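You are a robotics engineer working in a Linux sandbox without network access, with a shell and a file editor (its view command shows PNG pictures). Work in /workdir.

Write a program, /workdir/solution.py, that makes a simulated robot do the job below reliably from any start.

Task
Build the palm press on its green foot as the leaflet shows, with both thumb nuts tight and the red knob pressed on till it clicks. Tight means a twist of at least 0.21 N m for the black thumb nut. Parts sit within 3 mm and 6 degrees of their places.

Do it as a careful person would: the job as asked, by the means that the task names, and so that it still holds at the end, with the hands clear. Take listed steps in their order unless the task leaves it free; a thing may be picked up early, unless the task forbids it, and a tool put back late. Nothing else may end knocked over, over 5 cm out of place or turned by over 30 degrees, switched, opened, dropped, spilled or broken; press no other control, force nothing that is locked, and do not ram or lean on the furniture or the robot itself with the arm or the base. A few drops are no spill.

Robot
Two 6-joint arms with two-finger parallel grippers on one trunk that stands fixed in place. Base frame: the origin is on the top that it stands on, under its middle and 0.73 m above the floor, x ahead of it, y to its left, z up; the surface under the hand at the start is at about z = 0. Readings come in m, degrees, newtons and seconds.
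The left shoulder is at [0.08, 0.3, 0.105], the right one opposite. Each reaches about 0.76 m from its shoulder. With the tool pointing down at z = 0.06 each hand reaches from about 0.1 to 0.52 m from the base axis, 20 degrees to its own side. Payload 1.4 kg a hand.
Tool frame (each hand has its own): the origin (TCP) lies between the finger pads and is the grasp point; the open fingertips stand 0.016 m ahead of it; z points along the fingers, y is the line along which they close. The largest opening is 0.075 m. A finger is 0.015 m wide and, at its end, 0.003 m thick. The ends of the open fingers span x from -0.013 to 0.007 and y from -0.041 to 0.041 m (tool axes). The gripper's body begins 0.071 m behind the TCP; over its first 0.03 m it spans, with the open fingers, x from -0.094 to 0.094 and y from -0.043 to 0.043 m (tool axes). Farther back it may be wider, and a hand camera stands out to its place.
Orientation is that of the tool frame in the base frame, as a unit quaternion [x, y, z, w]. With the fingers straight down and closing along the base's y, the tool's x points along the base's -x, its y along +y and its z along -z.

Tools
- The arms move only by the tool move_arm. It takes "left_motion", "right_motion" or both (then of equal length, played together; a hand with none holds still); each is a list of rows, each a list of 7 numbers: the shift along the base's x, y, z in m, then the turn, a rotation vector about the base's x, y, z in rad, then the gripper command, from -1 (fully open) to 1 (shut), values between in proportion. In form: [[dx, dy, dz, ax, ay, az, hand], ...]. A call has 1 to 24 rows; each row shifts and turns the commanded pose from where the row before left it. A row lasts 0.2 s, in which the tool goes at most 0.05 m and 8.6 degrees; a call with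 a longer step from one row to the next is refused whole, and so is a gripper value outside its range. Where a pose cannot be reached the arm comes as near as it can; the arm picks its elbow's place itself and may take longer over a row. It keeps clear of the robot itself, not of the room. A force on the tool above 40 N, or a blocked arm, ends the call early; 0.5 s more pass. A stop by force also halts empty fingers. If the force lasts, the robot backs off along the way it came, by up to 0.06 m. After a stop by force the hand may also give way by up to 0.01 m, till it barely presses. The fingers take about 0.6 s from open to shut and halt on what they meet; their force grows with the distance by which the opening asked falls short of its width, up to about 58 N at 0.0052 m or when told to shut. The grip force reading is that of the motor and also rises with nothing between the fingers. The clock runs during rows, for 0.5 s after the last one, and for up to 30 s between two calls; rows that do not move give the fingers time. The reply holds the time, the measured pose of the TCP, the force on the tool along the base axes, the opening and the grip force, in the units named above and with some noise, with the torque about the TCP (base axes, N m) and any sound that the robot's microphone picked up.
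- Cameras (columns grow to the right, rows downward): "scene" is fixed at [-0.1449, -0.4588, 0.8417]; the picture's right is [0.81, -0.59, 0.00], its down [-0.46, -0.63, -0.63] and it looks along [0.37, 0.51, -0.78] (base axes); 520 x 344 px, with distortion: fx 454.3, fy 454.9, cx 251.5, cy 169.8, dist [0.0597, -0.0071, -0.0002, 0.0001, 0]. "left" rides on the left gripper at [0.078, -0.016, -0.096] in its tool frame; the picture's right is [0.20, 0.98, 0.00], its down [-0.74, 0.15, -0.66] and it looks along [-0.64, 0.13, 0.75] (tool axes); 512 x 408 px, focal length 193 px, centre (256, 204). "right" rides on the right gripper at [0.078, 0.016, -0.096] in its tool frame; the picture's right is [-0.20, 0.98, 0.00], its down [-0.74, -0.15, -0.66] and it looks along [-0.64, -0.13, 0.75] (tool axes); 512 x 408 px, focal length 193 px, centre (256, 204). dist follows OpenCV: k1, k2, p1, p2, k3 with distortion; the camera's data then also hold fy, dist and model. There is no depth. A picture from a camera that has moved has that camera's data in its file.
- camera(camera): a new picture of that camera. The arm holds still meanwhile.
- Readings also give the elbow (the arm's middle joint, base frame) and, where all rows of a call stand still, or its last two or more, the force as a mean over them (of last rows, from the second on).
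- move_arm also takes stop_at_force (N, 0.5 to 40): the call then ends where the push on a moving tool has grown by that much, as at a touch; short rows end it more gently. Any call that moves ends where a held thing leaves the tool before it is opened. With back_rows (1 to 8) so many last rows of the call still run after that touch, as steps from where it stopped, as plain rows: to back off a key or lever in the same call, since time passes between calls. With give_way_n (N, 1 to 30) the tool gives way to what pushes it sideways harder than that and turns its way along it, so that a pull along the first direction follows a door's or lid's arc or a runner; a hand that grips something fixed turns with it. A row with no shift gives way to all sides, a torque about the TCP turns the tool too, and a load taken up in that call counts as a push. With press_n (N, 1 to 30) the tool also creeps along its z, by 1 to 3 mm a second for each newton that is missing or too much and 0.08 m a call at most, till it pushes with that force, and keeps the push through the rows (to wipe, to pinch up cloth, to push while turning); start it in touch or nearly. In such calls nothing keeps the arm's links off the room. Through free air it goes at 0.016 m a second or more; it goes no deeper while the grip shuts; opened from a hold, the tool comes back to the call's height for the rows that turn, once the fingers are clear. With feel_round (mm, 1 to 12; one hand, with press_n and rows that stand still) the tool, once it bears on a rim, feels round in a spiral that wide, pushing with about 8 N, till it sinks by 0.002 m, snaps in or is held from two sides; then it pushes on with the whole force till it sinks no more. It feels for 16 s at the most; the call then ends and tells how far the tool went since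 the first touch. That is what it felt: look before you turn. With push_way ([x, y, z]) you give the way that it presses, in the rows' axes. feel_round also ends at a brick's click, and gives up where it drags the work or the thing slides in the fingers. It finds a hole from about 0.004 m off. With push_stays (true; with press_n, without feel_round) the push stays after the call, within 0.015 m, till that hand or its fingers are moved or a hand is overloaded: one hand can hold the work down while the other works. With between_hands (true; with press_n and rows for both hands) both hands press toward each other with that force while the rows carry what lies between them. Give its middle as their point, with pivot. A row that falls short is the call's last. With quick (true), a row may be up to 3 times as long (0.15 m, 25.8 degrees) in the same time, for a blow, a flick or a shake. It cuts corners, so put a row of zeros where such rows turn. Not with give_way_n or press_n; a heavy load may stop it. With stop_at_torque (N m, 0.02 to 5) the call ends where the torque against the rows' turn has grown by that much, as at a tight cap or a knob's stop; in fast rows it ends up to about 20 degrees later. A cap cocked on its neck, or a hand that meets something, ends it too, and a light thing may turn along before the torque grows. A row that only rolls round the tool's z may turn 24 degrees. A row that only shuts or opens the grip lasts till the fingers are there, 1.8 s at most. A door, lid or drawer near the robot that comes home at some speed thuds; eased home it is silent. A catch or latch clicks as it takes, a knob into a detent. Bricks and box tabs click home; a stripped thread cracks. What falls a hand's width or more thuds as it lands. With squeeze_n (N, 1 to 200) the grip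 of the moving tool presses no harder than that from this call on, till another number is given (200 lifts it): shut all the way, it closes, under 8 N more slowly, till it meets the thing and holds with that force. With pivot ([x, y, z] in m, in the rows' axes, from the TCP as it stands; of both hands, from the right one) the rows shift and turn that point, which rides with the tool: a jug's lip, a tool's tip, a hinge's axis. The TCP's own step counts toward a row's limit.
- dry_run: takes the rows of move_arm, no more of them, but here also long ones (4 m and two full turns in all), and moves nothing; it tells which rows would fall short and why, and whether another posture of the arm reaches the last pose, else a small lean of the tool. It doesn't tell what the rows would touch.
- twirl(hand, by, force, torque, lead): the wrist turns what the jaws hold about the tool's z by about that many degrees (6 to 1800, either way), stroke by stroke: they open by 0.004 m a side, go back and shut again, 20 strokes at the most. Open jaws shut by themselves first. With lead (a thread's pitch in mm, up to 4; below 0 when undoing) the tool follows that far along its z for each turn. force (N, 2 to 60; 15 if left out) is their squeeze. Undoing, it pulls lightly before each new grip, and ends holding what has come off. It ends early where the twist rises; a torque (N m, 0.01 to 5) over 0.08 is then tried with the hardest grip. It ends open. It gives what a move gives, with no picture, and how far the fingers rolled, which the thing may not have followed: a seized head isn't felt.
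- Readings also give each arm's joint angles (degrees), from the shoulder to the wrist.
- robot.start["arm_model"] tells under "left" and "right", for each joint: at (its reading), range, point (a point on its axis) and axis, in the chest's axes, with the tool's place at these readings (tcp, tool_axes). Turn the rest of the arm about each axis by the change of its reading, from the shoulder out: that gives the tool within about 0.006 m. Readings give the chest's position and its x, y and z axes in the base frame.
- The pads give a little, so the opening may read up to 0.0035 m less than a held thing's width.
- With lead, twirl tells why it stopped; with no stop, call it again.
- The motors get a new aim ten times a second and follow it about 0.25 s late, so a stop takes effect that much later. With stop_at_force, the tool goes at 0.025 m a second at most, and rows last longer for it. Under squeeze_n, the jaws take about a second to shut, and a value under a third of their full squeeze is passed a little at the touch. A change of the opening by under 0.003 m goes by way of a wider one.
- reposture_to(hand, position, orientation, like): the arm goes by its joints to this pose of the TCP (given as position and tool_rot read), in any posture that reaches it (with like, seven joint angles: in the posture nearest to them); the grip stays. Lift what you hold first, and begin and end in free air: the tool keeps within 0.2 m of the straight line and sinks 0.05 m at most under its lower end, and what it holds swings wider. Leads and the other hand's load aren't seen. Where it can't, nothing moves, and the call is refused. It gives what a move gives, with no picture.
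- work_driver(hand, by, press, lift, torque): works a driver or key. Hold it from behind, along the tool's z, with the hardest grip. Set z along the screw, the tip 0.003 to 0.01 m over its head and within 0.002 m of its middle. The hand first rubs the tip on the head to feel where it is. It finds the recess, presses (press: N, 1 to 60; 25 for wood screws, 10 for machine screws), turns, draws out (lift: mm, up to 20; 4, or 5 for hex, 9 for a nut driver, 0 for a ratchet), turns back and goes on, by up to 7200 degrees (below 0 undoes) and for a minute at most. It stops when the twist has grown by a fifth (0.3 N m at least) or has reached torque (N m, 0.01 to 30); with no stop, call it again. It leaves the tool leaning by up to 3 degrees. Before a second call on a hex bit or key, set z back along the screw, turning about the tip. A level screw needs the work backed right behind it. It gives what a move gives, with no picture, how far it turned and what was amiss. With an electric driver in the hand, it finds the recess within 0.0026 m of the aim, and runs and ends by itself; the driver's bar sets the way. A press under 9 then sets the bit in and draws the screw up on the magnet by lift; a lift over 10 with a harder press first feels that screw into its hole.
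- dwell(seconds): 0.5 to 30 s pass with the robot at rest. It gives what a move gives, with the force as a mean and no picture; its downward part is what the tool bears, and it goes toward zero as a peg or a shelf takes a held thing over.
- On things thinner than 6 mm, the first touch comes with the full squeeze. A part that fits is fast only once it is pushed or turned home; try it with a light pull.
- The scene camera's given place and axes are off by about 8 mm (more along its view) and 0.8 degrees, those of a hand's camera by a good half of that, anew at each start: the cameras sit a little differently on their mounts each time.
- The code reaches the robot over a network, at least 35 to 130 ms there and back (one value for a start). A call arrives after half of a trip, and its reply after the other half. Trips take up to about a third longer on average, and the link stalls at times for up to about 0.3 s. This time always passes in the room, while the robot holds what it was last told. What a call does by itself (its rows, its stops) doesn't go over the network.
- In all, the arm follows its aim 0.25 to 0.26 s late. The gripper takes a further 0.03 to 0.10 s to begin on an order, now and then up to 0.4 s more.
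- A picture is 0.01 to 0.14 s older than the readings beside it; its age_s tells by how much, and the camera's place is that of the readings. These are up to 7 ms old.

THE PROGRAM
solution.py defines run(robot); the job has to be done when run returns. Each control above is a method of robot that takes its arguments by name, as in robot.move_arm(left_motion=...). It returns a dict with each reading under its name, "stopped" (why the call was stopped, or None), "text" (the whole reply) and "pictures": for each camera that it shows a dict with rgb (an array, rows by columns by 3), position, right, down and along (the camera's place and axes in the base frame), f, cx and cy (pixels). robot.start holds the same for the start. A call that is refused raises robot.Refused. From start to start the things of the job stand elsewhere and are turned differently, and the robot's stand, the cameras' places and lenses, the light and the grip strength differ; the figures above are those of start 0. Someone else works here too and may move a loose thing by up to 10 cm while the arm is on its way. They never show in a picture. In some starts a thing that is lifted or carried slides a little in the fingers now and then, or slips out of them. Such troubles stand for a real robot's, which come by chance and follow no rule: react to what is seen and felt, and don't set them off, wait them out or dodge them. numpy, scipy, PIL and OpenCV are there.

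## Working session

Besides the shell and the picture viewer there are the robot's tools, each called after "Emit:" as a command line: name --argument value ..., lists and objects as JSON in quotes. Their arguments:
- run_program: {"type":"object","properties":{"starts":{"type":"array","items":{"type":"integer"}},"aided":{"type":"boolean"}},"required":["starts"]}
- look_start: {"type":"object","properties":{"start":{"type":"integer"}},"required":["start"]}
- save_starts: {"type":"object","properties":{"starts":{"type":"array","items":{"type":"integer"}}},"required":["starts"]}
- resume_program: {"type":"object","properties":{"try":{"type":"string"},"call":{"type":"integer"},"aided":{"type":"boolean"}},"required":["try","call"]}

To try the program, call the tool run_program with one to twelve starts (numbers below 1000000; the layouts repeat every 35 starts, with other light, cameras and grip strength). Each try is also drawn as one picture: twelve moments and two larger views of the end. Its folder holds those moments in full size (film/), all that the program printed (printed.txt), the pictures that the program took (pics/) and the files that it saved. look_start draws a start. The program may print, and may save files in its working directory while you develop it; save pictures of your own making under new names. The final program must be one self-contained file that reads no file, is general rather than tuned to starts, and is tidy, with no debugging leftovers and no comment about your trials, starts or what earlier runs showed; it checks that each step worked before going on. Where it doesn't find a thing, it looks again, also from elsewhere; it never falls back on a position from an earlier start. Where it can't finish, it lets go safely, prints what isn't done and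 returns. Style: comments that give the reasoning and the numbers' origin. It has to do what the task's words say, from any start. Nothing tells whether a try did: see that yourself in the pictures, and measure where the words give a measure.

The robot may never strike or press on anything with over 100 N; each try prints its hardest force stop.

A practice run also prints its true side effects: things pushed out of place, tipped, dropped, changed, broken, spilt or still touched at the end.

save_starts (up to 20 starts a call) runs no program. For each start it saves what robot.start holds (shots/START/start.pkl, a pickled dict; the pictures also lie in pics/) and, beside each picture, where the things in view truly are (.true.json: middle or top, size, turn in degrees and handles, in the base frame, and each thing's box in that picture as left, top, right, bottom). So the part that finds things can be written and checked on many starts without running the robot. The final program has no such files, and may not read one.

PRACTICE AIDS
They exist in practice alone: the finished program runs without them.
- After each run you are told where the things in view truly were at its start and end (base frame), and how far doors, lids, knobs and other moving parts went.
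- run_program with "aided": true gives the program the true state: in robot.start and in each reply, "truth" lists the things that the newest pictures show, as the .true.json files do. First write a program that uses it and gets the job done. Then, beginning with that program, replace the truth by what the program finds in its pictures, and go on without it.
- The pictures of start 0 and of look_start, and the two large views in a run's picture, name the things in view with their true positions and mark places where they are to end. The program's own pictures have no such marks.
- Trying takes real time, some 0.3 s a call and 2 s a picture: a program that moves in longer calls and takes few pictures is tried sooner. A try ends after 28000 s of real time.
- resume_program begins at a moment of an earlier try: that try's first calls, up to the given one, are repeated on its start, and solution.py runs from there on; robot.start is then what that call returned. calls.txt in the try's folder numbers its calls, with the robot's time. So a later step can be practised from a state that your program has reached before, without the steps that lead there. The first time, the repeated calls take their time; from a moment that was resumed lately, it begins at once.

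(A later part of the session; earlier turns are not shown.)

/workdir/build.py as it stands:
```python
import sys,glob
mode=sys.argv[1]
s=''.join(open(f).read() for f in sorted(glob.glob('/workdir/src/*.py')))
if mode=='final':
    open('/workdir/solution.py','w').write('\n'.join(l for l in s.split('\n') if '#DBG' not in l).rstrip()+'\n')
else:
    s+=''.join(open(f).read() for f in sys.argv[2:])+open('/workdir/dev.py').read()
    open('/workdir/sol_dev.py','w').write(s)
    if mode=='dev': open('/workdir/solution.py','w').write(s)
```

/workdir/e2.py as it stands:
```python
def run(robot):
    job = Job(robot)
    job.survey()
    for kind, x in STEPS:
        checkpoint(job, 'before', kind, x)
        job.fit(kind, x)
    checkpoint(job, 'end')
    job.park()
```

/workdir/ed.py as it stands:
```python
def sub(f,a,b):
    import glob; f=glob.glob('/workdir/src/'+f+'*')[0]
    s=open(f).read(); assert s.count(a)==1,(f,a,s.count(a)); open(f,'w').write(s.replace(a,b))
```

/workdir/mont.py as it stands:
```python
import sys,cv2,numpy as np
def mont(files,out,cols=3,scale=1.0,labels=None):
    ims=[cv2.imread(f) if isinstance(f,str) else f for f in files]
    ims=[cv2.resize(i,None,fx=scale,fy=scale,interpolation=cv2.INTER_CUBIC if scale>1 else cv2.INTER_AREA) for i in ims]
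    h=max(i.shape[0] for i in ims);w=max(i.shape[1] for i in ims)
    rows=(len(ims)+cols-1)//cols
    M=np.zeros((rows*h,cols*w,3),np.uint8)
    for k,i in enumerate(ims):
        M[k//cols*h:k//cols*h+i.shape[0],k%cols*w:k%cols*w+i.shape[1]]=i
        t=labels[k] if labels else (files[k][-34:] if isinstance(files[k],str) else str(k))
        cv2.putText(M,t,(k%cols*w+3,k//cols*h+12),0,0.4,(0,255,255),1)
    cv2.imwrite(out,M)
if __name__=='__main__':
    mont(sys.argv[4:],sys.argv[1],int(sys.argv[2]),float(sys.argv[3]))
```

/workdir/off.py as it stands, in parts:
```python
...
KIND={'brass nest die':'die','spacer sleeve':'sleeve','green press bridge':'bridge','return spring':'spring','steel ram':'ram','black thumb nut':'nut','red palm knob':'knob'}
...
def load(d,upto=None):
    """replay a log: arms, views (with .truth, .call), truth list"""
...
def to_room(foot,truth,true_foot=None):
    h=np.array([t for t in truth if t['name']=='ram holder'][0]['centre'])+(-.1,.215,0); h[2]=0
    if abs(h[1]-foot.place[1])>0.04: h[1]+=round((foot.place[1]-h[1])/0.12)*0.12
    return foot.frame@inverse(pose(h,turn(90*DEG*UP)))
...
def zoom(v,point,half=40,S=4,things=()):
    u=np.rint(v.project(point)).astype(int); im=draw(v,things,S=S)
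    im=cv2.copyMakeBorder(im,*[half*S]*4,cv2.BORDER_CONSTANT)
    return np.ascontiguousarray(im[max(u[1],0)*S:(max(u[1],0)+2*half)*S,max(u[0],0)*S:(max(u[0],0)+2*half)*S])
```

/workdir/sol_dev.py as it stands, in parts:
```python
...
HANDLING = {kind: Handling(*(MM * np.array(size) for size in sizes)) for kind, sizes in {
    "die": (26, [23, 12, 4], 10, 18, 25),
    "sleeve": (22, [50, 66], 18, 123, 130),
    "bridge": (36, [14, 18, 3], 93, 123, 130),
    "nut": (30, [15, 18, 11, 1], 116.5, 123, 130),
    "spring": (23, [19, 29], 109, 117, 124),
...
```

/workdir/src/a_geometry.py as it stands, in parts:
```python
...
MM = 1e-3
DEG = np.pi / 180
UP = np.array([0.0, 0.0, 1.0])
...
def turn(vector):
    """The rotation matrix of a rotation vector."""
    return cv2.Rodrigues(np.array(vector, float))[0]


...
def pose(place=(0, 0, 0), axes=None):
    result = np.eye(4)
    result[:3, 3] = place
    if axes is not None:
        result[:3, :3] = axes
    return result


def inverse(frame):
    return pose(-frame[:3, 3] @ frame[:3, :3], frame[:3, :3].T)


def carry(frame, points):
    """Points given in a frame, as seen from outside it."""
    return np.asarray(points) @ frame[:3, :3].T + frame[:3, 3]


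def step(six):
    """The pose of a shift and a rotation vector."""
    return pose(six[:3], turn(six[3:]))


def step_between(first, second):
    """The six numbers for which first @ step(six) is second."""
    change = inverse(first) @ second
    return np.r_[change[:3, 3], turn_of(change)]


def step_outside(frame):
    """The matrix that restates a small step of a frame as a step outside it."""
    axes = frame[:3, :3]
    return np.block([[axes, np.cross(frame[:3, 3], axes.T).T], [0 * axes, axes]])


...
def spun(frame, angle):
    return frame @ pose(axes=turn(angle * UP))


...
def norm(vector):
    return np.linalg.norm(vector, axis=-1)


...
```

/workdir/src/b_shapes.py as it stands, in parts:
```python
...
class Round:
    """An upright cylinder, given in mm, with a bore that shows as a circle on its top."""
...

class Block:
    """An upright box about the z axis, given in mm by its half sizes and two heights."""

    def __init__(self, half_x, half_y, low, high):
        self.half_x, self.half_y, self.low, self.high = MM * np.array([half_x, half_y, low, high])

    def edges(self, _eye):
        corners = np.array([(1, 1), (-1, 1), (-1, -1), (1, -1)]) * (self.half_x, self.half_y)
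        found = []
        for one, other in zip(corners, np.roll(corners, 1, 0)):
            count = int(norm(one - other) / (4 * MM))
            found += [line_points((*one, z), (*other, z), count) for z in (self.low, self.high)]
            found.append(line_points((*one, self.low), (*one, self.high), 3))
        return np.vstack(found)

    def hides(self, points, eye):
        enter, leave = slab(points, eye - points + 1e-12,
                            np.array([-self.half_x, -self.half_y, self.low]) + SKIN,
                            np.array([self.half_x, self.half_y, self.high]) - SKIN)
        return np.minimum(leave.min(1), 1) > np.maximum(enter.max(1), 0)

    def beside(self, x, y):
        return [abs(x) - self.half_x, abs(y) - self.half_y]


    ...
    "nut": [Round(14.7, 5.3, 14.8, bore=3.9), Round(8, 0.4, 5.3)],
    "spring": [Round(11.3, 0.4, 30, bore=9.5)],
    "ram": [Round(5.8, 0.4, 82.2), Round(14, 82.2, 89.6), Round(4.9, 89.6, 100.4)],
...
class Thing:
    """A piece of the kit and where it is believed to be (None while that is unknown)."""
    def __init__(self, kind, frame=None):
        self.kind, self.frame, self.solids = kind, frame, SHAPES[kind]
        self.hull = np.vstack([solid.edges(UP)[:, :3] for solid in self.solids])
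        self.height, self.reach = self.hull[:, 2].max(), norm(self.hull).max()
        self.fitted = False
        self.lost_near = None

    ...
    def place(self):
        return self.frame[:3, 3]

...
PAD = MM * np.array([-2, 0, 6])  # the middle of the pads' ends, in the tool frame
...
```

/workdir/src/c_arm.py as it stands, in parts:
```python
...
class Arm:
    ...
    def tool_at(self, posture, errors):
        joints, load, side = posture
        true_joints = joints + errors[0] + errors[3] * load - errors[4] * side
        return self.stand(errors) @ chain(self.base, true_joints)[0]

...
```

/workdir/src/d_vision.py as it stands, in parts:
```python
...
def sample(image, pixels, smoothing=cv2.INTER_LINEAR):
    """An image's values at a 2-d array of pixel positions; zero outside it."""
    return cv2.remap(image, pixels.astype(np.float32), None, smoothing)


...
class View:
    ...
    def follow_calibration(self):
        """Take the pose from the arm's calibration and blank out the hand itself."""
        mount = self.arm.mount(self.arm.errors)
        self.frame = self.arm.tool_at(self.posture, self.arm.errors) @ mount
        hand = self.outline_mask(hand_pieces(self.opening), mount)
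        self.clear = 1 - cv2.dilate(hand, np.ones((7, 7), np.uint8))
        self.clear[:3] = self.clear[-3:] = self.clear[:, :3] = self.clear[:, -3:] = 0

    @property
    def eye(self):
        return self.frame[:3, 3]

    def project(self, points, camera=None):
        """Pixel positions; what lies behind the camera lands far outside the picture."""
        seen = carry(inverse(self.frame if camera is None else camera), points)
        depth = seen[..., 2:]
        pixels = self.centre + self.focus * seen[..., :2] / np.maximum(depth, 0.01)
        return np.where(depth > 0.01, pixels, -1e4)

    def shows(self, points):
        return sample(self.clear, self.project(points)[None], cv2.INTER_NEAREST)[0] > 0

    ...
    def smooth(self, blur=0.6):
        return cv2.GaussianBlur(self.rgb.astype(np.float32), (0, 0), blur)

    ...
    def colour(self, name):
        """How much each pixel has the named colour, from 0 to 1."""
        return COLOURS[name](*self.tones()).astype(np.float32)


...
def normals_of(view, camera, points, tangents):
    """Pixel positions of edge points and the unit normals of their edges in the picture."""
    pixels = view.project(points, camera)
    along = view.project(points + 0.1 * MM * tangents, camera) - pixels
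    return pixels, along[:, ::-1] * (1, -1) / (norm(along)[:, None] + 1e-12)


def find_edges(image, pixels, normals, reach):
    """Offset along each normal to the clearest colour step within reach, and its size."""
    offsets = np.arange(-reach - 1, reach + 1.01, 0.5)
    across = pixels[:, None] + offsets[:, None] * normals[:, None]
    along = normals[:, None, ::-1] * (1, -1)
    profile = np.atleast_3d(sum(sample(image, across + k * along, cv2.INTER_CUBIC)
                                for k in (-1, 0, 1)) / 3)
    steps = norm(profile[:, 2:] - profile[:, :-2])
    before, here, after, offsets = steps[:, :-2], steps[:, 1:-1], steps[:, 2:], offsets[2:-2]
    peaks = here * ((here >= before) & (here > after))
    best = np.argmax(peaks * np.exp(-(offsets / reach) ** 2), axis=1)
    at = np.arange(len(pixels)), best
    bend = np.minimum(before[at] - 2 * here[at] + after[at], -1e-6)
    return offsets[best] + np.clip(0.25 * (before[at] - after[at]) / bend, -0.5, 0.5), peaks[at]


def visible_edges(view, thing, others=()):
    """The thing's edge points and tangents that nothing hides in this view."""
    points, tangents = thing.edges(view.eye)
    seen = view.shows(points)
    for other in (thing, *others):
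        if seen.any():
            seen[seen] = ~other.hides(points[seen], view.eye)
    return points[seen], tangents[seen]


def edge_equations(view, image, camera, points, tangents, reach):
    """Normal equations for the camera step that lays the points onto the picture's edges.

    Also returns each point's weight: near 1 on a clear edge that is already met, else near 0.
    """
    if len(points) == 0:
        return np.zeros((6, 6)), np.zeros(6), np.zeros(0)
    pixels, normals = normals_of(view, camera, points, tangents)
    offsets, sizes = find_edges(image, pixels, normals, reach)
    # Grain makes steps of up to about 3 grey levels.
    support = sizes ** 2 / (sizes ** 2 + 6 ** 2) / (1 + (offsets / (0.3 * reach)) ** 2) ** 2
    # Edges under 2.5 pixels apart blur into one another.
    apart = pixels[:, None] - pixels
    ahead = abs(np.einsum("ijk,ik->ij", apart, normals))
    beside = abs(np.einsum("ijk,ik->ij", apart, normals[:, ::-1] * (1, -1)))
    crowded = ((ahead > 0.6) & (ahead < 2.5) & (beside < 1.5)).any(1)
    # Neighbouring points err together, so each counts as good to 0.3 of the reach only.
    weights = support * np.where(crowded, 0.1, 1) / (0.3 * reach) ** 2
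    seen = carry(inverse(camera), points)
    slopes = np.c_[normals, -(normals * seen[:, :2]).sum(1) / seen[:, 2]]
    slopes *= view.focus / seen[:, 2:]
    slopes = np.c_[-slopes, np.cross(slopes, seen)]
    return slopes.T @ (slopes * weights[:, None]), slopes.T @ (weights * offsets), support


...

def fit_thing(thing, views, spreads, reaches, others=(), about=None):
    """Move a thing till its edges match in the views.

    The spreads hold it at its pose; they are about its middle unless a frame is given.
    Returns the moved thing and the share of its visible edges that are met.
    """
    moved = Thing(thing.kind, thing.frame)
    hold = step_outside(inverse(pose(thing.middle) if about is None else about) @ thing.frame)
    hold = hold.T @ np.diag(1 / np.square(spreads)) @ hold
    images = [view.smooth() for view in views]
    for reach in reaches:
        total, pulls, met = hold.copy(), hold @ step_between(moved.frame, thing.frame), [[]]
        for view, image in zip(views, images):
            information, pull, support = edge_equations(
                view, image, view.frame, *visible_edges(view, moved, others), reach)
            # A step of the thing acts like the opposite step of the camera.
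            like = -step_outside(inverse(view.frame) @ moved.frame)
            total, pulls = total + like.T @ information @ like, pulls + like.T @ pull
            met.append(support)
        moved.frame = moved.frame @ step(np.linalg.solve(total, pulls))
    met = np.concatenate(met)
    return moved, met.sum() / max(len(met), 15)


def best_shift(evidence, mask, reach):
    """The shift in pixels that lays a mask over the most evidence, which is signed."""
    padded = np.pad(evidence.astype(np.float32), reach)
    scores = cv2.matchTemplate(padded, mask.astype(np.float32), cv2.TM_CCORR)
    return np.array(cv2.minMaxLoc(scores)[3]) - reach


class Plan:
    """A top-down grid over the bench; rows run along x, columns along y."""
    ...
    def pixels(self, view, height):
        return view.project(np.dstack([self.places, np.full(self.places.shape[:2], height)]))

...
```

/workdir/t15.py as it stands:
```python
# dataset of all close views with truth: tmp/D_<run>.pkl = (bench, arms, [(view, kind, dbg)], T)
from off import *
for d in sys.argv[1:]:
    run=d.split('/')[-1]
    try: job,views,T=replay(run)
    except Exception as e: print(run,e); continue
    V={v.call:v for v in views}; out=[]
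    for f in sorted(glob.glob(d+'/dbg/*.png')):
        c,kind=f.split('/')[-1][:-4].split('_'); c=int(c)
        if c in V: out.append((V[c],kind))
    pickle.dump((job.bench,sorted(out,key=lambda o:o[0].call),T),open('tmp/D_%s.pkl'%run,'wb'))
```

View /workdir/tmp/m.png

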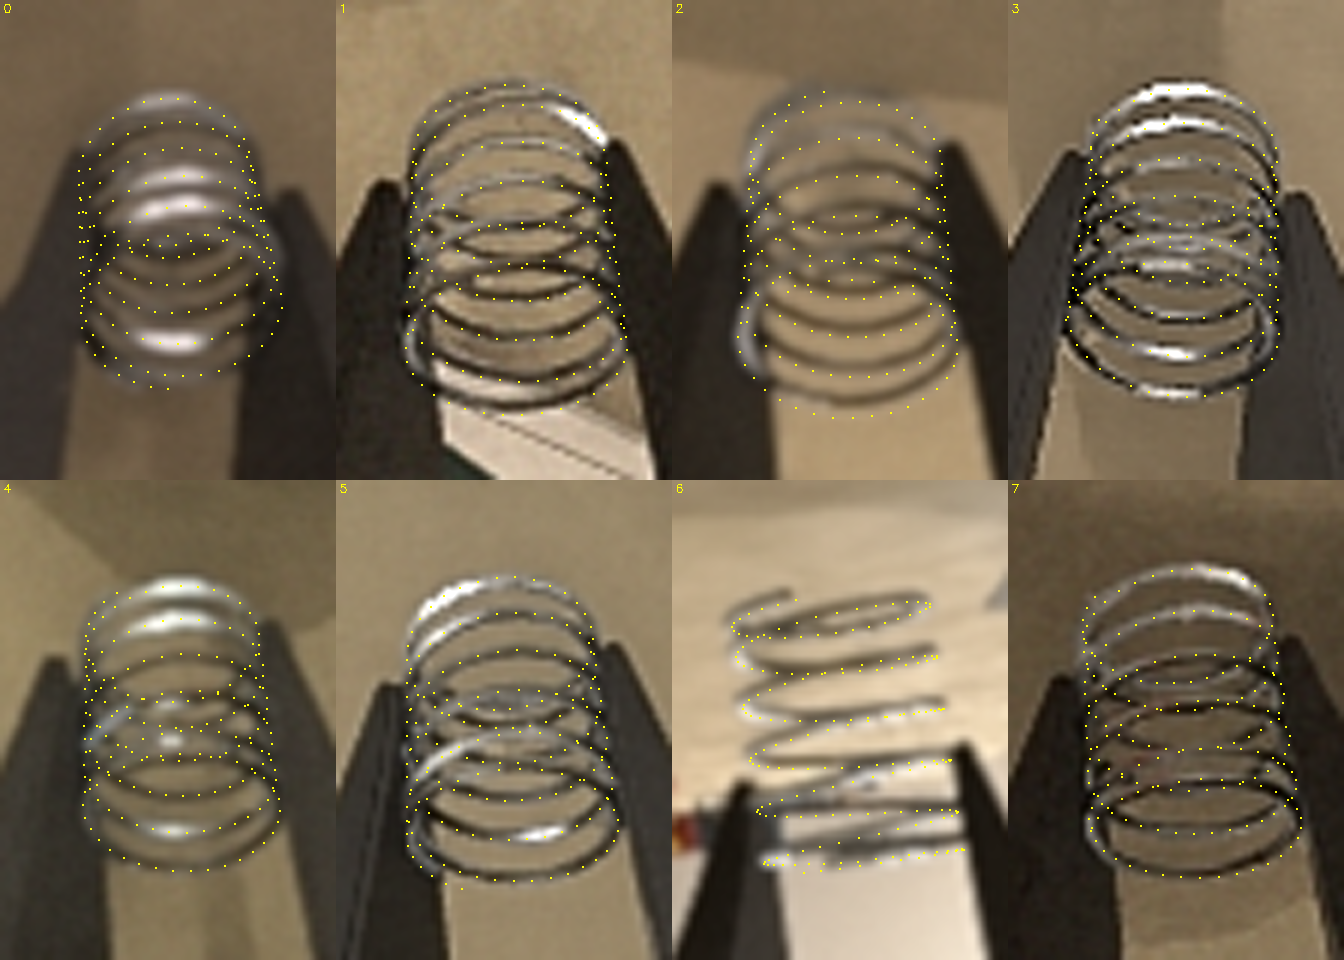

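```bash
cd /workdir && export OMP_NUM_THREADS=1 OPENBLAS_NUM_THREADS=1; cp -r src src_v3; cat > t14.py <<'E'
from off import *
def slices(views,plan,heights,fn):
    S=np.zeros((len(heights),*plan.places.shape[:2],2),np.float32)
    for view in views:
        rows, columns = np.indices(view.clear.shape)
        rays = np.dstack([columns - view.centre[0], rows - view.centre[1], view.focus + 0 * rows])
        steep = np.maximum(-rays @ view.frame[2, :3] / norm(rays), 0)
        w = (view.clear * steep ** 4 / view.eye[2] ** 2).astype(np.float32)
        im=cv2.merge([fn(view)*w,w])
        for t,h in zip(S,heights): t+=sample(im,plan.pixels(view,h))
    return S[...,0]/(S[...,1]+1e-3)
ims=[]
for s in (31,22,23):
    arms,views,foot,truth=pickle.load(open('tmp/S%d.pkl'%s,'rb')); T=to_room(foot,truth)
    plan=Plan((-0.02,foot.place[1]-.42),(0.55,foot.place[1]+.3),1.7*MM)
    for m in slices(views,plan,[.011,.03,.07],lambda v:v.colour('steel')):
        im=cv2.cvtColor((m*255).astype(np.uint8),cv2.COLOR_GRAY2BGR)
        for t in truth:
            k=KIND.get(t['name'])
            if k in('sleeve','ram','spring'):
                r,c=((carry(T,t['centre'])[:2]-plan.least)/plan.cell).astype(int); cv2.circle(im,(c,r),14,dict(sleeve=(0,255,0),ram=(0,0,255),spring=(255,255,0))[k])
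        ims.append(np.ascontiguousarray(im[::-1,::-1]))
mont(ims,'tmp/m.png',3,1)
E
python3 t14.py
```

```text
(no output)
```

View /workdir/tmp/m.png

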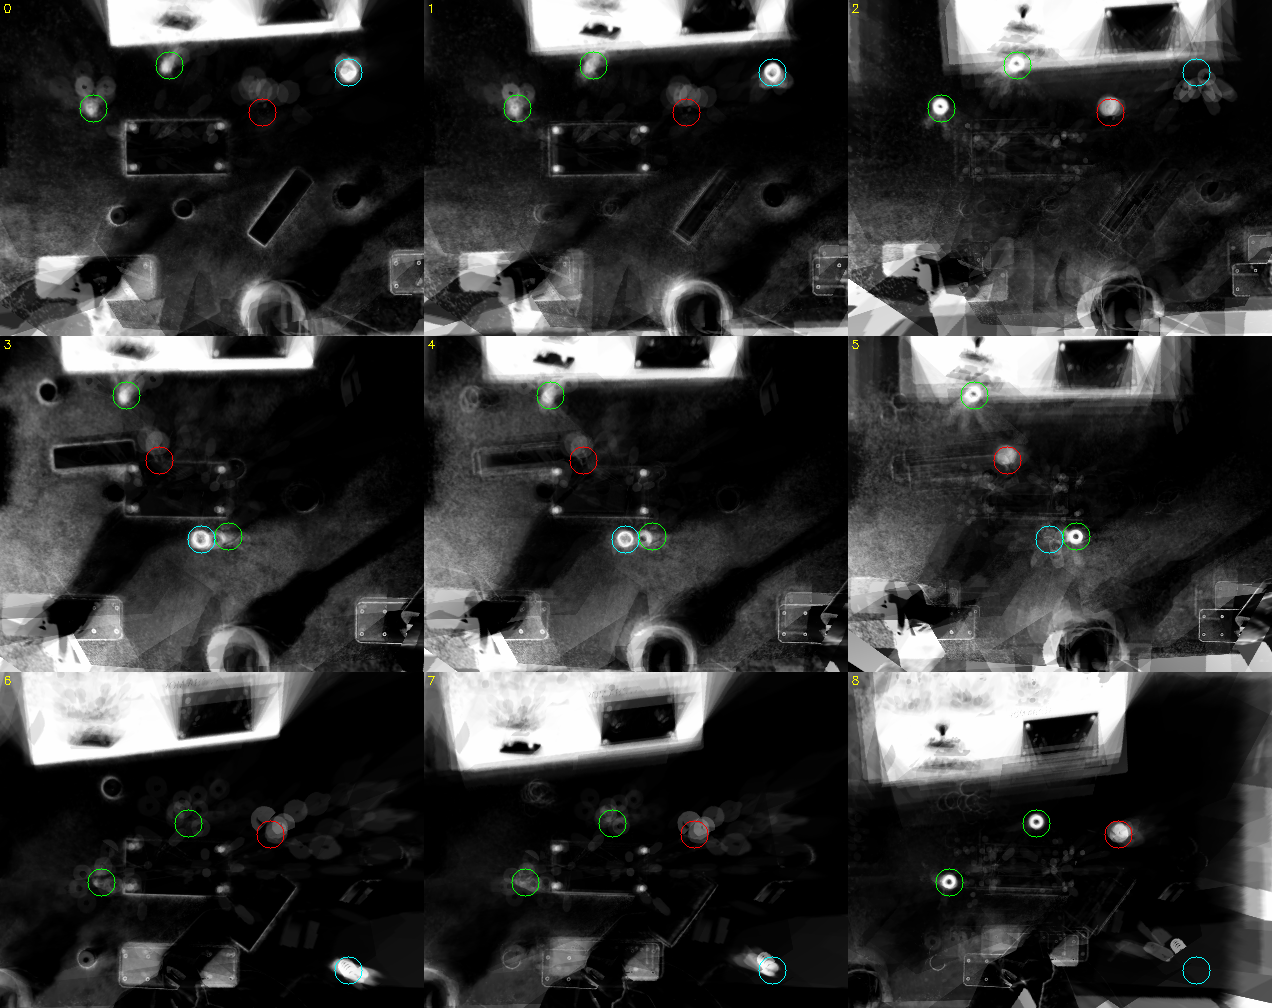

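```bash
cd /workdir && export OMP_NUM_THREADS=1 OPENBLAS_NUM_THREADS=1 && cat ed.py && diff -rq src src_v3; cat > p1.py <<'E'
from ed import sub
sub('b','''class Block:''','''class Coil(Round):
    """A spring, seen as the middle line of its wire: six turns, with half a turn flat at each end."""

    def edges(self, _eye):
        turns = np.linspace(0, 6, 150)
        heights = np.interp(turns, (0.5, 5.5), (self.low + 0.8 * MM, self.high - 0.8 * MM))
        around = (self.radius + self.bore) / 2 * np.exp(2j * np.pi * turns)
        points = np.c_[around.real, around.imag, heights]
        tangents = np.gradient(points, axis=0)
        return np.c_[points, tangents / norm(tangents)[:, None]]

    def hides(self, points, _eye):
        return np.zeros(len(points), bool)


class Block:''')
sub('b','Round(11.3, 0.4, 30, bore=9.5)','Coil(11.7, 0, 30, bore=10.3)')
sub('d','''    return pixels, along[:, ::-1] * (1, -1) / (norm(along)[:, None] + 1e-12)''','''    return pixels, along[..., ::-1] * (1, -1) / (norm(along)[..., None] + 1e-12)''')
sub('d','''def find_edges(image, pixels, normals, reach):
    """Offset along each normal to the clearest colour step within reach, and its size."""
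    offsets = np.arange(-reach - 1, reach + 1.01, 0.5)''','''def find_edges(image, pixels, normals, reach, wire):
    """Offset along each normal to the clearest colour step, or thin line, and its size."""
    offsets = np.arange(-reach - 2.5, reach + 2.51, 0.5)''')
sub('d','''    steps = norm(profile[:, 2:] - profile[:, :-2])
    before, here, after, offsets = steps[:, :-2], steps[:, 1:-1], steps[:, 2:], offsets[2:-2]''','''    if wire:
        steps = norm(profile[:, 4:-4] - (profile[:, 8:] + profile[:, :-8]) / 2)
    else:
        steps = norm(profile[:, 5:-3] - profile[:, 3:-5])
    before, here, after, offsets = steps[:, :-2], steps[:, 1:-1], steps[:, 2:], offsets[5:-5]''')
sub('d','''    """The thing's edge points and tangents that nothing hides in this view."""
    points, tangents = thing.edges(view.eye)
    seen = view.shows(points)
    for other in (thing, *others):
        if seen.any():
            seen[seen] = ~other.hides(points[seen], view.eye)
    return points[seen], tangents[seen]''','''    """The thing's edge points and tangents that no piece of the kit hides in this view."""
    points, tangents = thing.edges(view.eye)
    seen = ~np.any([other.hides(points, view.eye) for other in (thing, *others)], axis=0)
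    return points[seen], tangents[seen]''')
sub('d','''def edge_equations(view, image, camera, points, tangents, reach):''','''def edge_equations(view, image, camera, points, tangents, reach, wire=False):''')
sub('d','''    if len(points) == 0:
        return np.zeros((6, 6)), np.zeros(6), np.zeros(0)
    pixels, normals = normals_of(view, camera, points, tangents)
    offsets, sizes = find_edges(image, pixels, normals, reach)''','''    shown = view.shows(points)
    if not shown.any():
        return np.zeros((6, 6)), np.zeros(6), np.zeros(0)
    points = points[shown]
    pixels, normals = normals_of(view, camera, points, tangents[shown])
    offsets, sizes = find_edges(image, pixels, normals, reach, wire)''')
sub('d','''    return cv2.remap(image, pixels.astype(np.float32), None, smoothing)
''','''    return cv2.remap(image, pixels.astype(np.float32), None, smoothing)
''')
sub('d','''        return sample(self.clear, self.project(points)[None], cv2.INTER_NEAREST)[0] > 0''','''        columns, rows = np.clip(np.rint(self.project(points)).astype(int), 0,
                                np.array(self.clear.shape[::-1]) - 1).T
        return self.clear[rows, columns] > 0''')
s=open('src/d_vision.py').read(); a=s.index('def fit_thing'); b=s.index('def best_shift')
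open('src/d_vision.py','w').write(s[:a]+'''def refine(thing, views, spreads, others, about):
    """Move a thing till its edges match; the spreads hold it back, about a frame in the room."""
    start, images = thing.frame, [view.smooth() for view in views]
    hold = step_outside(inverse(about) @ start)
    hold = hold.T @ np.diag(1 / np.square(spreads)) @ hold
    for reach in (3, 2, 2, 2):
        total, pulls = hold.copy(), hold @ step_between(thing.frame, start)
        for view, image in zip(views, images):
            information, pull, _ = edge_equations(view, image, view.frame,
                                                  *visible_edges(view, thing, others), reach, thing.wire)
            # A step of the thing acts like the opposite step of the camera.
            like = -step_outside(inverse(view.frame) @ thing.frame)
            total, pulls = total + like.T @ information @ like, pulls + like.T @ pull
        thing.frame = thing.frame @ step(np.linalg.solve(total, pulls))


def edge_field(rgb, wire):
    """Each pixel's edge direction as a doubled angle, scaled by how it stands out nearby."""
    slopes = cv2.GaussianBlur(rgb.astype(np.float32), (0, 0), 0.8)
    if wire:  # a thin line shows in the slope of the slope
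        slopes = np.dstack(np.gradient(slopes, axis=(0, 1)))
    down, right = np.gradient(slopes, axis=(0, 1))
    strength = (down ** 2 + right ** 2).sum(2)
    # Grain leaves slopes of about 1.5 grey levels a pixel.
    usual = (strength + cv2.GaussianBlur(strength, (0, 0), 2.5)) + 1.5 ** 2
    return np.dstack([(right ** 2 - down ** 2).sum(2), 2 * (right * down).sum(2)]) / usual[..., None]


def edge_scores(thing, views, frames, others):
    """For each of some nearby poses, the share of a thing's edges that the views bear out."""
    moves = np.array(frames) @ inverse(thing.frame)
    axes, shifts = moves[:, :3, :3].transpose(0, 2, 1), moves[:, None, :3, 3]
    scores, count = np.zeros(len(moves)), 0
    for view in views:
        points, tangents = visible_edges(view, thing, others)
        shown = view.shows(points)
        if shown.any():
            pixels, normals = normals_of(view, view.frame, points @ axes + shifts, tangents @ axes)
            left, top = corner = np.maximum(pixels.min((0, 1)) - 8, 0).astype(int)
            right, bottom = (pixels.max((0, 1)) + 8).astype(int)
            crop = np.s_[top:bottom, left:right]
            field = edge_field(view.rgb[crop], thing.wire) * view.clear[crop][..., None]
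            (cos, sin), (x, y) = sample(field, pixels - corner).T, normals.T
            scores += (cos * (x * x - y * y) + sin * 2 * x * y).sum(0)
            count += shown.sum()
    return scores / max(count, 15)


def spread_out(frame, about, *choices):
    """A pose moved in all the ways that lists of shifts and turns about a frame combine to."""
    sixes = np.array(list(itertools.product(*choices)), float)
    moves = np.tile(np.eye(4), (len(sixes), 1, 1))
    moves[:, :3, 3], moves[:, :3, :3] = sixes[:, :3], Rotation.from_rotvec(sixes[:, 3:]).as_matrix()
    return about @ moves @ inverse(about) @ frame


def locate(thing, views, frames, spreads, others=(), about=None):
    """The best of some poses for a thing, refined, and the share of its edges that are met.

    A pose some millimetres from the expected one has to be better by a sixth to win.
    """
    moved = Thing(thing.kind, thing.frame)
    ends = np.c_[thing.hull[::20], np.ones(len(thing.hull[::20]))].T
    off = np.square((frames - thing.frame) @ ends).sum(1).mean(1)
    liking, best = 6 + np.exp(-off / (4 * MM) ** 2), -np.inf
    for angle in DEG * np.arange(0, 360, 45 if thing.wire else 360):  # where the wire begins
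        scores = liking * edge_scores(thing, views, spun(frames, angle), others)
        if scores.max() > best:
            best, moved.frame, back = scores.max(), spun(frames[scores.argmax()], angle), -angle
    refine(moved, views, spreads, others, pose(moved.middle) if about is None else about)
    return spun(moved.frame, back), edge_scores(moved, views, [moved.frame], others)[0]


def both_ways(most, pitch):
    count = int(most / pitch)
    return pitch * np.arange(-count, count + 1)


def locate_resting(thing, views, within, others=()):
    """Locate a thing that keeps its height and tilt; it may have shifted and turned a little."""
    shifts = both_ways(within, 1.3 * MM)
    turns = [0] if thing.looks_round else both_ways(within, 2 * MM) / thing.reach
    frames = spread_out(thing.frame, pose(thing.middle), shifts, shifts, [0], [0], [0], turns)
    return locate(thing, views, frames, [3 * MM, 3 * MM, 0.3 * MM, 0.1 * DEG, 0.1 * DEG, 10 * DEG],
                  others)


def locate_held(part, view, tool, others):
    """Locate a part in the fingers. They centre it along y, but it may slide down or swing."""
    pads = tool @ pose(PAD)
    level = pads @ pose(axes=turn([0, np.arctan2(-tool[2, 0], -tool[2, 2]), 0]))
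    frames = spread_out(part.frame, level, both_ways(5 * MM, 1.2 * MM), [0],
                        MM * np.arange(-3, 34, 1.5), [0], both_ways(15 * DEG, 2 * MM / part.reach), [0])
    return locate(part, [view], frames, [1.5 * MM, 0.3 * MM, 1.5 * MM, 0.3 * DEG, 2 * DEG, 0.3 * DEG],
                  others, pads)


'''+s[b:])
sub('b','''        self.fitted = False
''','''        self.wire = isinstance(self.solids[0], Coil)
        self.fitted = False
''')
sub('b','''    @property
    def middle(self):''','''    @property
    def looks_round(self):
        return self.kind not in ("bridge", "foot") and abs(self.frame[2, 2]) > np.cos(15 * DEG)

    @property
    def middle(self):''')
E
python3 p1.py && python3 build.py x e2.py && cat > t16.py <<'E'
# accuracy of single-view measures against truth, from perturbed priors
from off import *
MID={'die':10,'sleeve':37.5,'bridge':12,'nut':7.5,'spring':7.5,'ram':50.5,'knob':16}
rng=np.random.default_rng(0); R=collections.defaultdict(list); bad=[]
kinds=sys.argv[1].split(',') if len(sys.argv)>1 else MID
for f in sorted(glob.glob('tmp/D_*')):
    b,out,T=pickle.load(open(f,'rb')); foot=Thing('foot',b.foot.frame); cnt=collections.Counter()
    for v,kind in out:
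        if kind not in kinds: continue
        tool=v.arm.tool_at(v.posture,v.arm.errors)
        ts=[t for t in v.truth if KIND.get(t['name'])==kind and norm(carry(T,t['centre'])[:2]-tool[:2,3])<.06 and t.get('tilt',0)<=3]
        if not ts: continue
        t=ts[0]; F=T@pose(t['centre']-MID[kind]*MM*UP,turn(t['yaw']*DEG*UP))
        held=abs(v.opening+1.5*MM-HANDLING[kind].width)<3*MM; cnt[kind,held]+=1
        if cnt[kind,held]>(4 if kind=='spring' else 2): continue
        P=F if kind=='bridge' else spun(F,rng.uniform(0,6.3))
        if held:
            y=carry(inverse(F),carry(tool,PAD))[2]; F=pose(-tool[:3,1]*carry(inverse(tool),carry(F,[0,0,y]))[1])@F; P=pose(F[:3,3]-P[:3,3])@P
            ax=np.cross(tool[:3,1],UP)
            for mode,dz in (('held',rng.normal(0,.7)),('slid',rng.uniform(4,28))):
                th=Thing(kind,pose(ax*rng.normal(0,1.3)*MM+dz*MM*UP)@P); t0=time.time()
                G,met=locate_held(th,v,tool,[foot]); e=(G-F)[:3,3]/MM
                R[kind,mode].append((e@ax,e[2],met,time.time()-t0))
                if abs(e@ax)>3 or abs(e[2])>3: bad.append((f,v,kind,G,mode,e,met))
        else:
            for mode,d in (('rest',1.),('far',4.)):
                th=Thing(kind,pose(np.r_[np.clip(rng.normal(0,d,2),-8,8),0]*MM)@P); t0=time.time()
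                G,met=locate_resting(th,[v],10*MM,[foot]); e=(G-F)[:3,3]/MM; ax=np.cross(tool[:3,1],UP)
                R[kind,mode].append((e@ax,e@tool[:3,1],met,time.time()-t0))
                if norm(e)>3: bad.append((f,v,kind,G,mode,e,met))
            th=Thing(kind,pose(tool[:3,1]*.05)@P); R[kind,'none'].append((0,0,locate_resting(th,[v],10*MM,[foot])[1],0))
for k in sorted(R):
    r=np.array(R[k]); print(*k,len(r),'mean',r[:,:2].mean(0).round(1),'sd',r[:,:2].std(0).round(1),'max',abs(r[:,:2]).max(0).round(1),'met',np.percentile(r[:,2],[0,10,50,90,100]).round(2),'t %.2f'%r[:,3].mean())
print(len(bad))
if bad: mont([zoom(v,Thing(k,G).middle,50,3,[Thing(k,G)]) for f,v,k,G,m,e,met in bad[:12]],'tmp/m.png',4,1,['%s %d %s %s'%(f[6:-4],v.call,m,e.round()) for f,v,k,G,m,e,met in bad[:12]])
E
time python3 t16.py
```

```text
def sub(f,a,b):
    import glob; f=glob.glob('/workdir/src/'+f+'*')[0]
    s=open(f).read(); assert s.count(a)==1,(f,a,s.count(a)); open(f,'w').write(s.replace(a,b))
bridge far 36 mean [ 0.3 -0.3] sd [0.9 0.7] max [1.9 2.1] met [0.37 0.42 0.55 0.59 0.6 ] t 0.17
bridge held 32 mean [0.1 0.1] sd [1.  0.8] max [2.6 1.8] met [0.47 0.48 0.54 0.57 0.6 ] t 0.28
bridge none 36 mean [0. 0.] sd [0. 0.] max [0. 0.] met [0.08 0.11 0.15 0.19 0.22] t 0.00
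bridge rest 36 mean [ 0.2 -0.3] sd [0.9 0.7] max [1.8 2.3] met [0.39 0.43 0.55 0.59 0.6 ] t 0.17
bridge slid 32 mean [0.2 0. ] sd [1.1 0.8] max [3.4 1.9] met [0.43 0.49 0.54 0.57 0.59] t 0.26
die far 43 mean [-0.6  0.1] sd [1.5 1.2] max [8.1 6. ] met [0.08 0.45 0.49 0.53 0.55] t 0.02
die held 46 mean [-0.5 -0.4] sd [1.8 4.6] max [ 7.4 26.3] met [0.14 0.42 0.52 0.57 0.6 ] t 0.04
die none 43 mean [0. 0.] sd [0. 0.] max [0. 0.] met [0.04 0.05 0.1  0.16 0.22] t 0.00
die rest 43 mean [-0.3  0. ] sd [1.1 0.9] max [2.7 2.2] met [0.08 0.46 0.48 0.53 0.55] t 0.02
die slid 46 mean [-0.2 -0.8] sd [2.1 5.2] max [ 6.3 23.3] met [0.16 0.37 0.53 0.58 0.59] t 0.04
knob far 13 mean [-0.  -0.6] sd [0.7 1.1] max [1.6 3.4] met [0.5  0.52 0.59 0.62 0.63] t 0.02
knob held 12 mean [-1.1  0.5] sd [1.6 0.8] max [3.5 1.8] met [0.42 0.42 0.52 0.54 0.56] t 0.06
knob none 13 mean [0. 0.] sd [0. 0.] max [0. 0.] met [0.06 0.08 0.1  0.13 0.16] t 0.00
knob rest 13 mean [-0.  -0.7] sd [0.7 1.1] max [1.7 3.5] met [0.5  0.52 0.59 0.62 0.63] t 0.02
knob slid 12 mean [-0.2  0.1] sd [2.6 1.3] max [4.6 2.4] met [0.4  0.41 0.5  0.54 0.56] t 0.07
nut far 34 mean [-0.2 -0.1] sd [0.7 1. ] max [2.2 2.8] met [0.42 0.45 0.57 0.62 0.63] t 0.02
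nut held 34 mean [ 0.2 -0.1] sd [1. 1.] max [2.3 2.4] met [0.42 0.46 0.55 0.62 0.66] t 0.03
nut none 34 mean [0. 0.] sd [0. 0.] max [0. 0.] met [0.04 0.05 0.09 0.18 0.31] t 0.00
nut rest 34 mean [-0.2 -0.1] sd [0.7 0.9] max [2.2 2.7] met [0.42 0.45 0.57 0.62 0.63] t 0.02
nut slid 34 mean [ 0.1 -0.1] sd [1.5 1.4] max [4.4 4.2] met [0.28 0.44 0.55 0.6  0.66] t 0.03
ram far 15 mean [-0.1  0.2] sd [1.  0.7] max [2.5 1.6] met [0.18 0.19 0.4  0.47 0.48] t 0.02
ram held 15 mean [0.2 0.8] sd [2.9 0.6] max [6.2 1.9] met [0.34 0.38 0.47 0.52 0.53] t 0.24
ram none 15 mean [0. 0.] sd [0. 0.] max [0. 0.] met [0.01 0.02 0.06 0.09 0.11] t 0.00
ram rest 15 mean [-0.   0.2] sd [1.  0.7] max [2.4 1.7] met [0.18 0.19 0.4  0.47 0.48] t 0.02
ram slid 15 mean [0.8 0.6] sd [3.2 0.7] max [6.4 2. ] met [0.35 0.38 0.48 0.52 0.54] t 0.21
sleeve far 40 mean [-0.4 -0.1] sd [0.8 0.8] max [2.  2.1] met [0.37 0.41 0.46 0.53 0.57] t 0.02
sleeve held 40 mean [-0.3 -0. ] sd [1.5 0.7] max [6.7 1.6] met [0.33 0.43 0.51 0.61 0.65] t 0.12
sleeve none 40 mean [0. 0.] sd [0. 0.] max [0. 0.] met [0.02 0.03 0.07 0.14 0.18] t 0.00
sleeve rest 40 mean [-0.4 -0.1] sd [0.8 0.8] max [2.1 2.1] met [0.37 0.41 0.46 0.53 0.57] t 0.02
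sleeve slid 40 mean [-0.2 -0.5] sd [1.7 1.4] max [5.6 5.1] met [0.36 0.42 0.51 0.6  0.66] t 0.12
spring far 19 mean [0.9 0.2] sd [1.4 1.1] max [3.3 3.3] met [0.22 0.24 0.28 0.3  0.31] t 0.09
spring held 24 mean [-0.3 -1. ] sd [1.1 3.1] max [ 2.5 15.1] met [0.23 0.31 0.35 0.41 0.43] t 0.63
spring none 19 mean [0. 0.] sd [0. 0.] max [0. 0.] met [0.   0.02 0.06 0.12 0.16] t 0.00
spring rest 19 mean [0.6 0.3] sd [1.3 1.1] max [3.3 3.3] met [0.24 0.25 0.27 0.29 0.31] t 0.09
spring slid 24 mean [ 0.9 -2.6] sd [2.3 3.6] max [5.2 9.3] met [0.25 0.3  0.35 0.42 0.42] t 0.64
69
real	1m46.731s
user	1m36.527s
sys	0m5.149s
```

View /workdir/tmp/m.png

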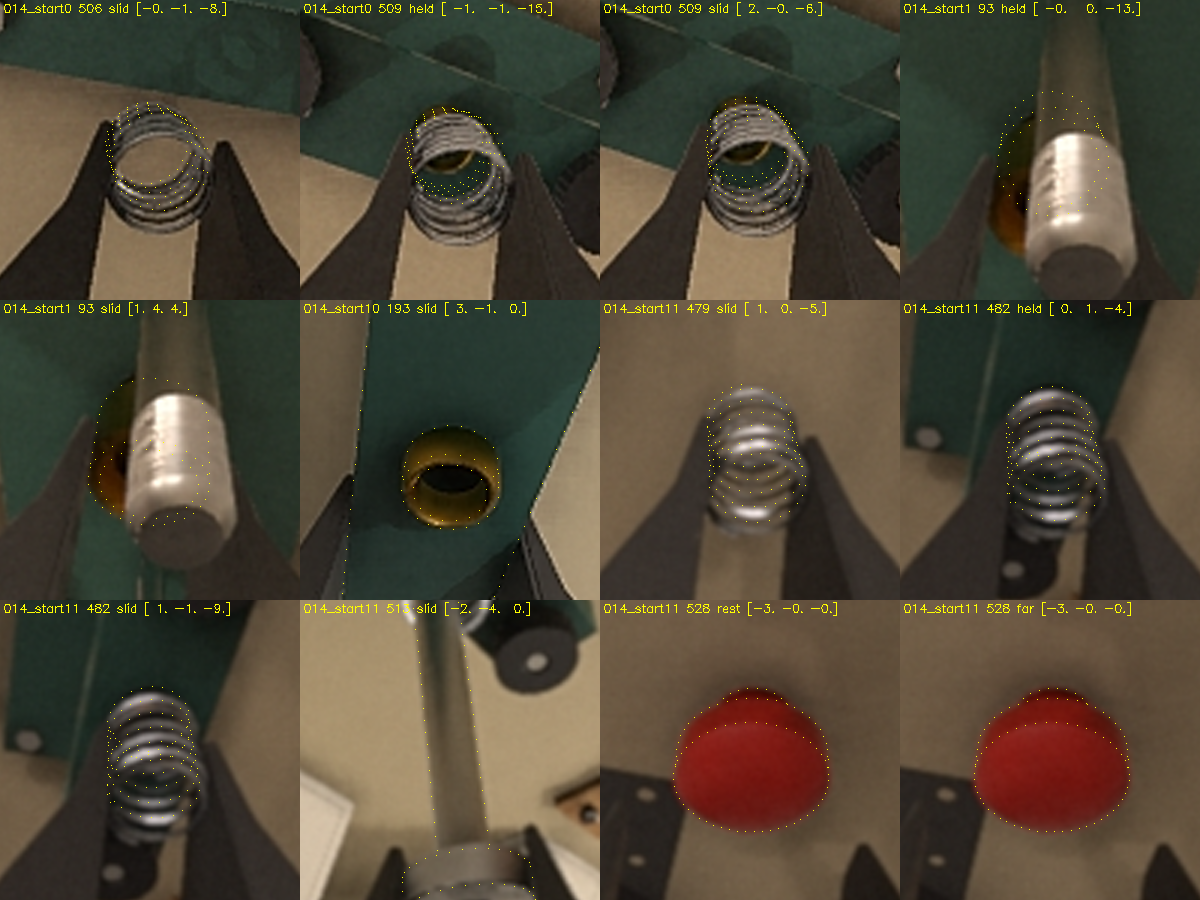

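```bash
cd /workdir && export OMP_NUM_THREADS=1 OPENBLAS_NUM_THREADS=1; python3 - <<'E'
from ed import sub
sub('d','''        shown = view.shows(points)
        if shown.any():
            pixels, normals = normals_of(view, view.frame, points @ axes''','''        if view.shows(points).any():
            pixels, normals = normals_of(view, view.frame, points @ axes''')
sub('d','''            field = edge_field(view.rgb[crop], thing.wire) * view.clear[crop][..., None]
            (cos, sin), (x, y) = sample(field, pixels - corner).T, normals.T
            scores += (cos * (x * x - y * y) + sin * 2 * x * y).sum(0)
            count += shown.sum()
    return scores / max(count, 15)''','''            field = np.dstack([edge_field(view.rgb[crop], thing.wire), view.clear[crop]])
            (cos, sin, shown), (x, y) = sample(field, pixels - corner).T, normals.T
            scores += (shown * (cos * (x * x - y * y) + sin * 2 * x * y)).sum(0)
            count += shown.sum(0)
    return scores / count''')
sub('d','''    scores, count = np.zeros(len(moves)), 0
''','''    scores, count = np.zeros(len(moves)), 10  # so that a handful of points can't score high
''')
E
sed -i 's/e=(G-F)\[:3,3\]\/MM/e=(G-F)[:3]@[0,0,MID[kind]*MM,1]\/MM/' t16.py; python3 build.py x e2.py; python3 t16.py spring,ram,die
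```

```text
die far 43 mean [-0.4 -0.5] sd [0.8 2.8] max [ 1.9 18. ] met [0.13 0.4  0.42 0.47 0.49] t 0.01
die held 46 mean [-0.5  0.1] sd [2.2 4.6] max [ 8.9 29.3] met [0.03 0.34 0.43 0.47 0.49] t 0.03
die none 43 mean [0. 0.] sd [0. 0.] max [0. 0.] met [0.03 0.06 0.09 0.15 0.16] t 0.00
die rest 43 mean [-0.4 -0.1] sd [0.9 0.8] max [1.9 2.1] met [0.06 0.4  0.42 0.47 0.49] t 0.01
die slid 46 mean [-0.7  0.7] sd [1.9 2.2] max [8.6 9.1] met [0.09 0.34 0.43 0.48 0.5 ] t 0.03
ram far 15 mean [-0.1  0.3] sd [1.  0.7] max [2.5 1.6] met [0.15 0.18 0.37 0.44 0.45] t 0.02
ram held 15 mean [0.2 0.6] sd [1.2 0.6] max [3.1 1.8] met [0.31 0.35 0.43 0.47 0.48] t 0.17
ram none 15 mean [0. 0.] sd [0. 0.] max [0. 0.] met [0.01 0.02 0.06 0.08 0.11] t 0.00
ram rest 15 mean [-0.1  0.2] sd [1.  0.7] max [2.5 1.7] met [0.15 0.18 0.37 0.44 0.45] t 0.02
ram slid 15 mean [0.8 0.5] sd [1.5 0.8] max [3.4 1.7] met [0.31 0.36 0.42 0.47 0.48] t 0.15
spring far 19 mean [0.6 0.3] sd [1.3 1.1] max [2.8 3.4] met [0.21 0.23 0.26 0.28 0.29] t 0.06
spring held 24 mean [-0.2  0.3] sd [1.5 1. ] max [3.3 3.1] met [0.22 0.29 0.32 0.37 0.38] t 0.39
spring none 19 mean [0. 0.] sd [0. 0.] max [0. 0.] met [-0.    0.02  0.06  0.11  0.15] t 0.00
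spring rest 19 mean [0.4 0.3] sd [1.1 1.1] max [3.1 3.2] met [0.21 0.23 0.26 0.27 0.29] t 0.06
spring slid 24 mean [0.4 2.4] sd [2.1 3.8] max [ 5.8 11.3] met [0.23 0.28 0.33 0.38 0.38] t 0.39
29
```

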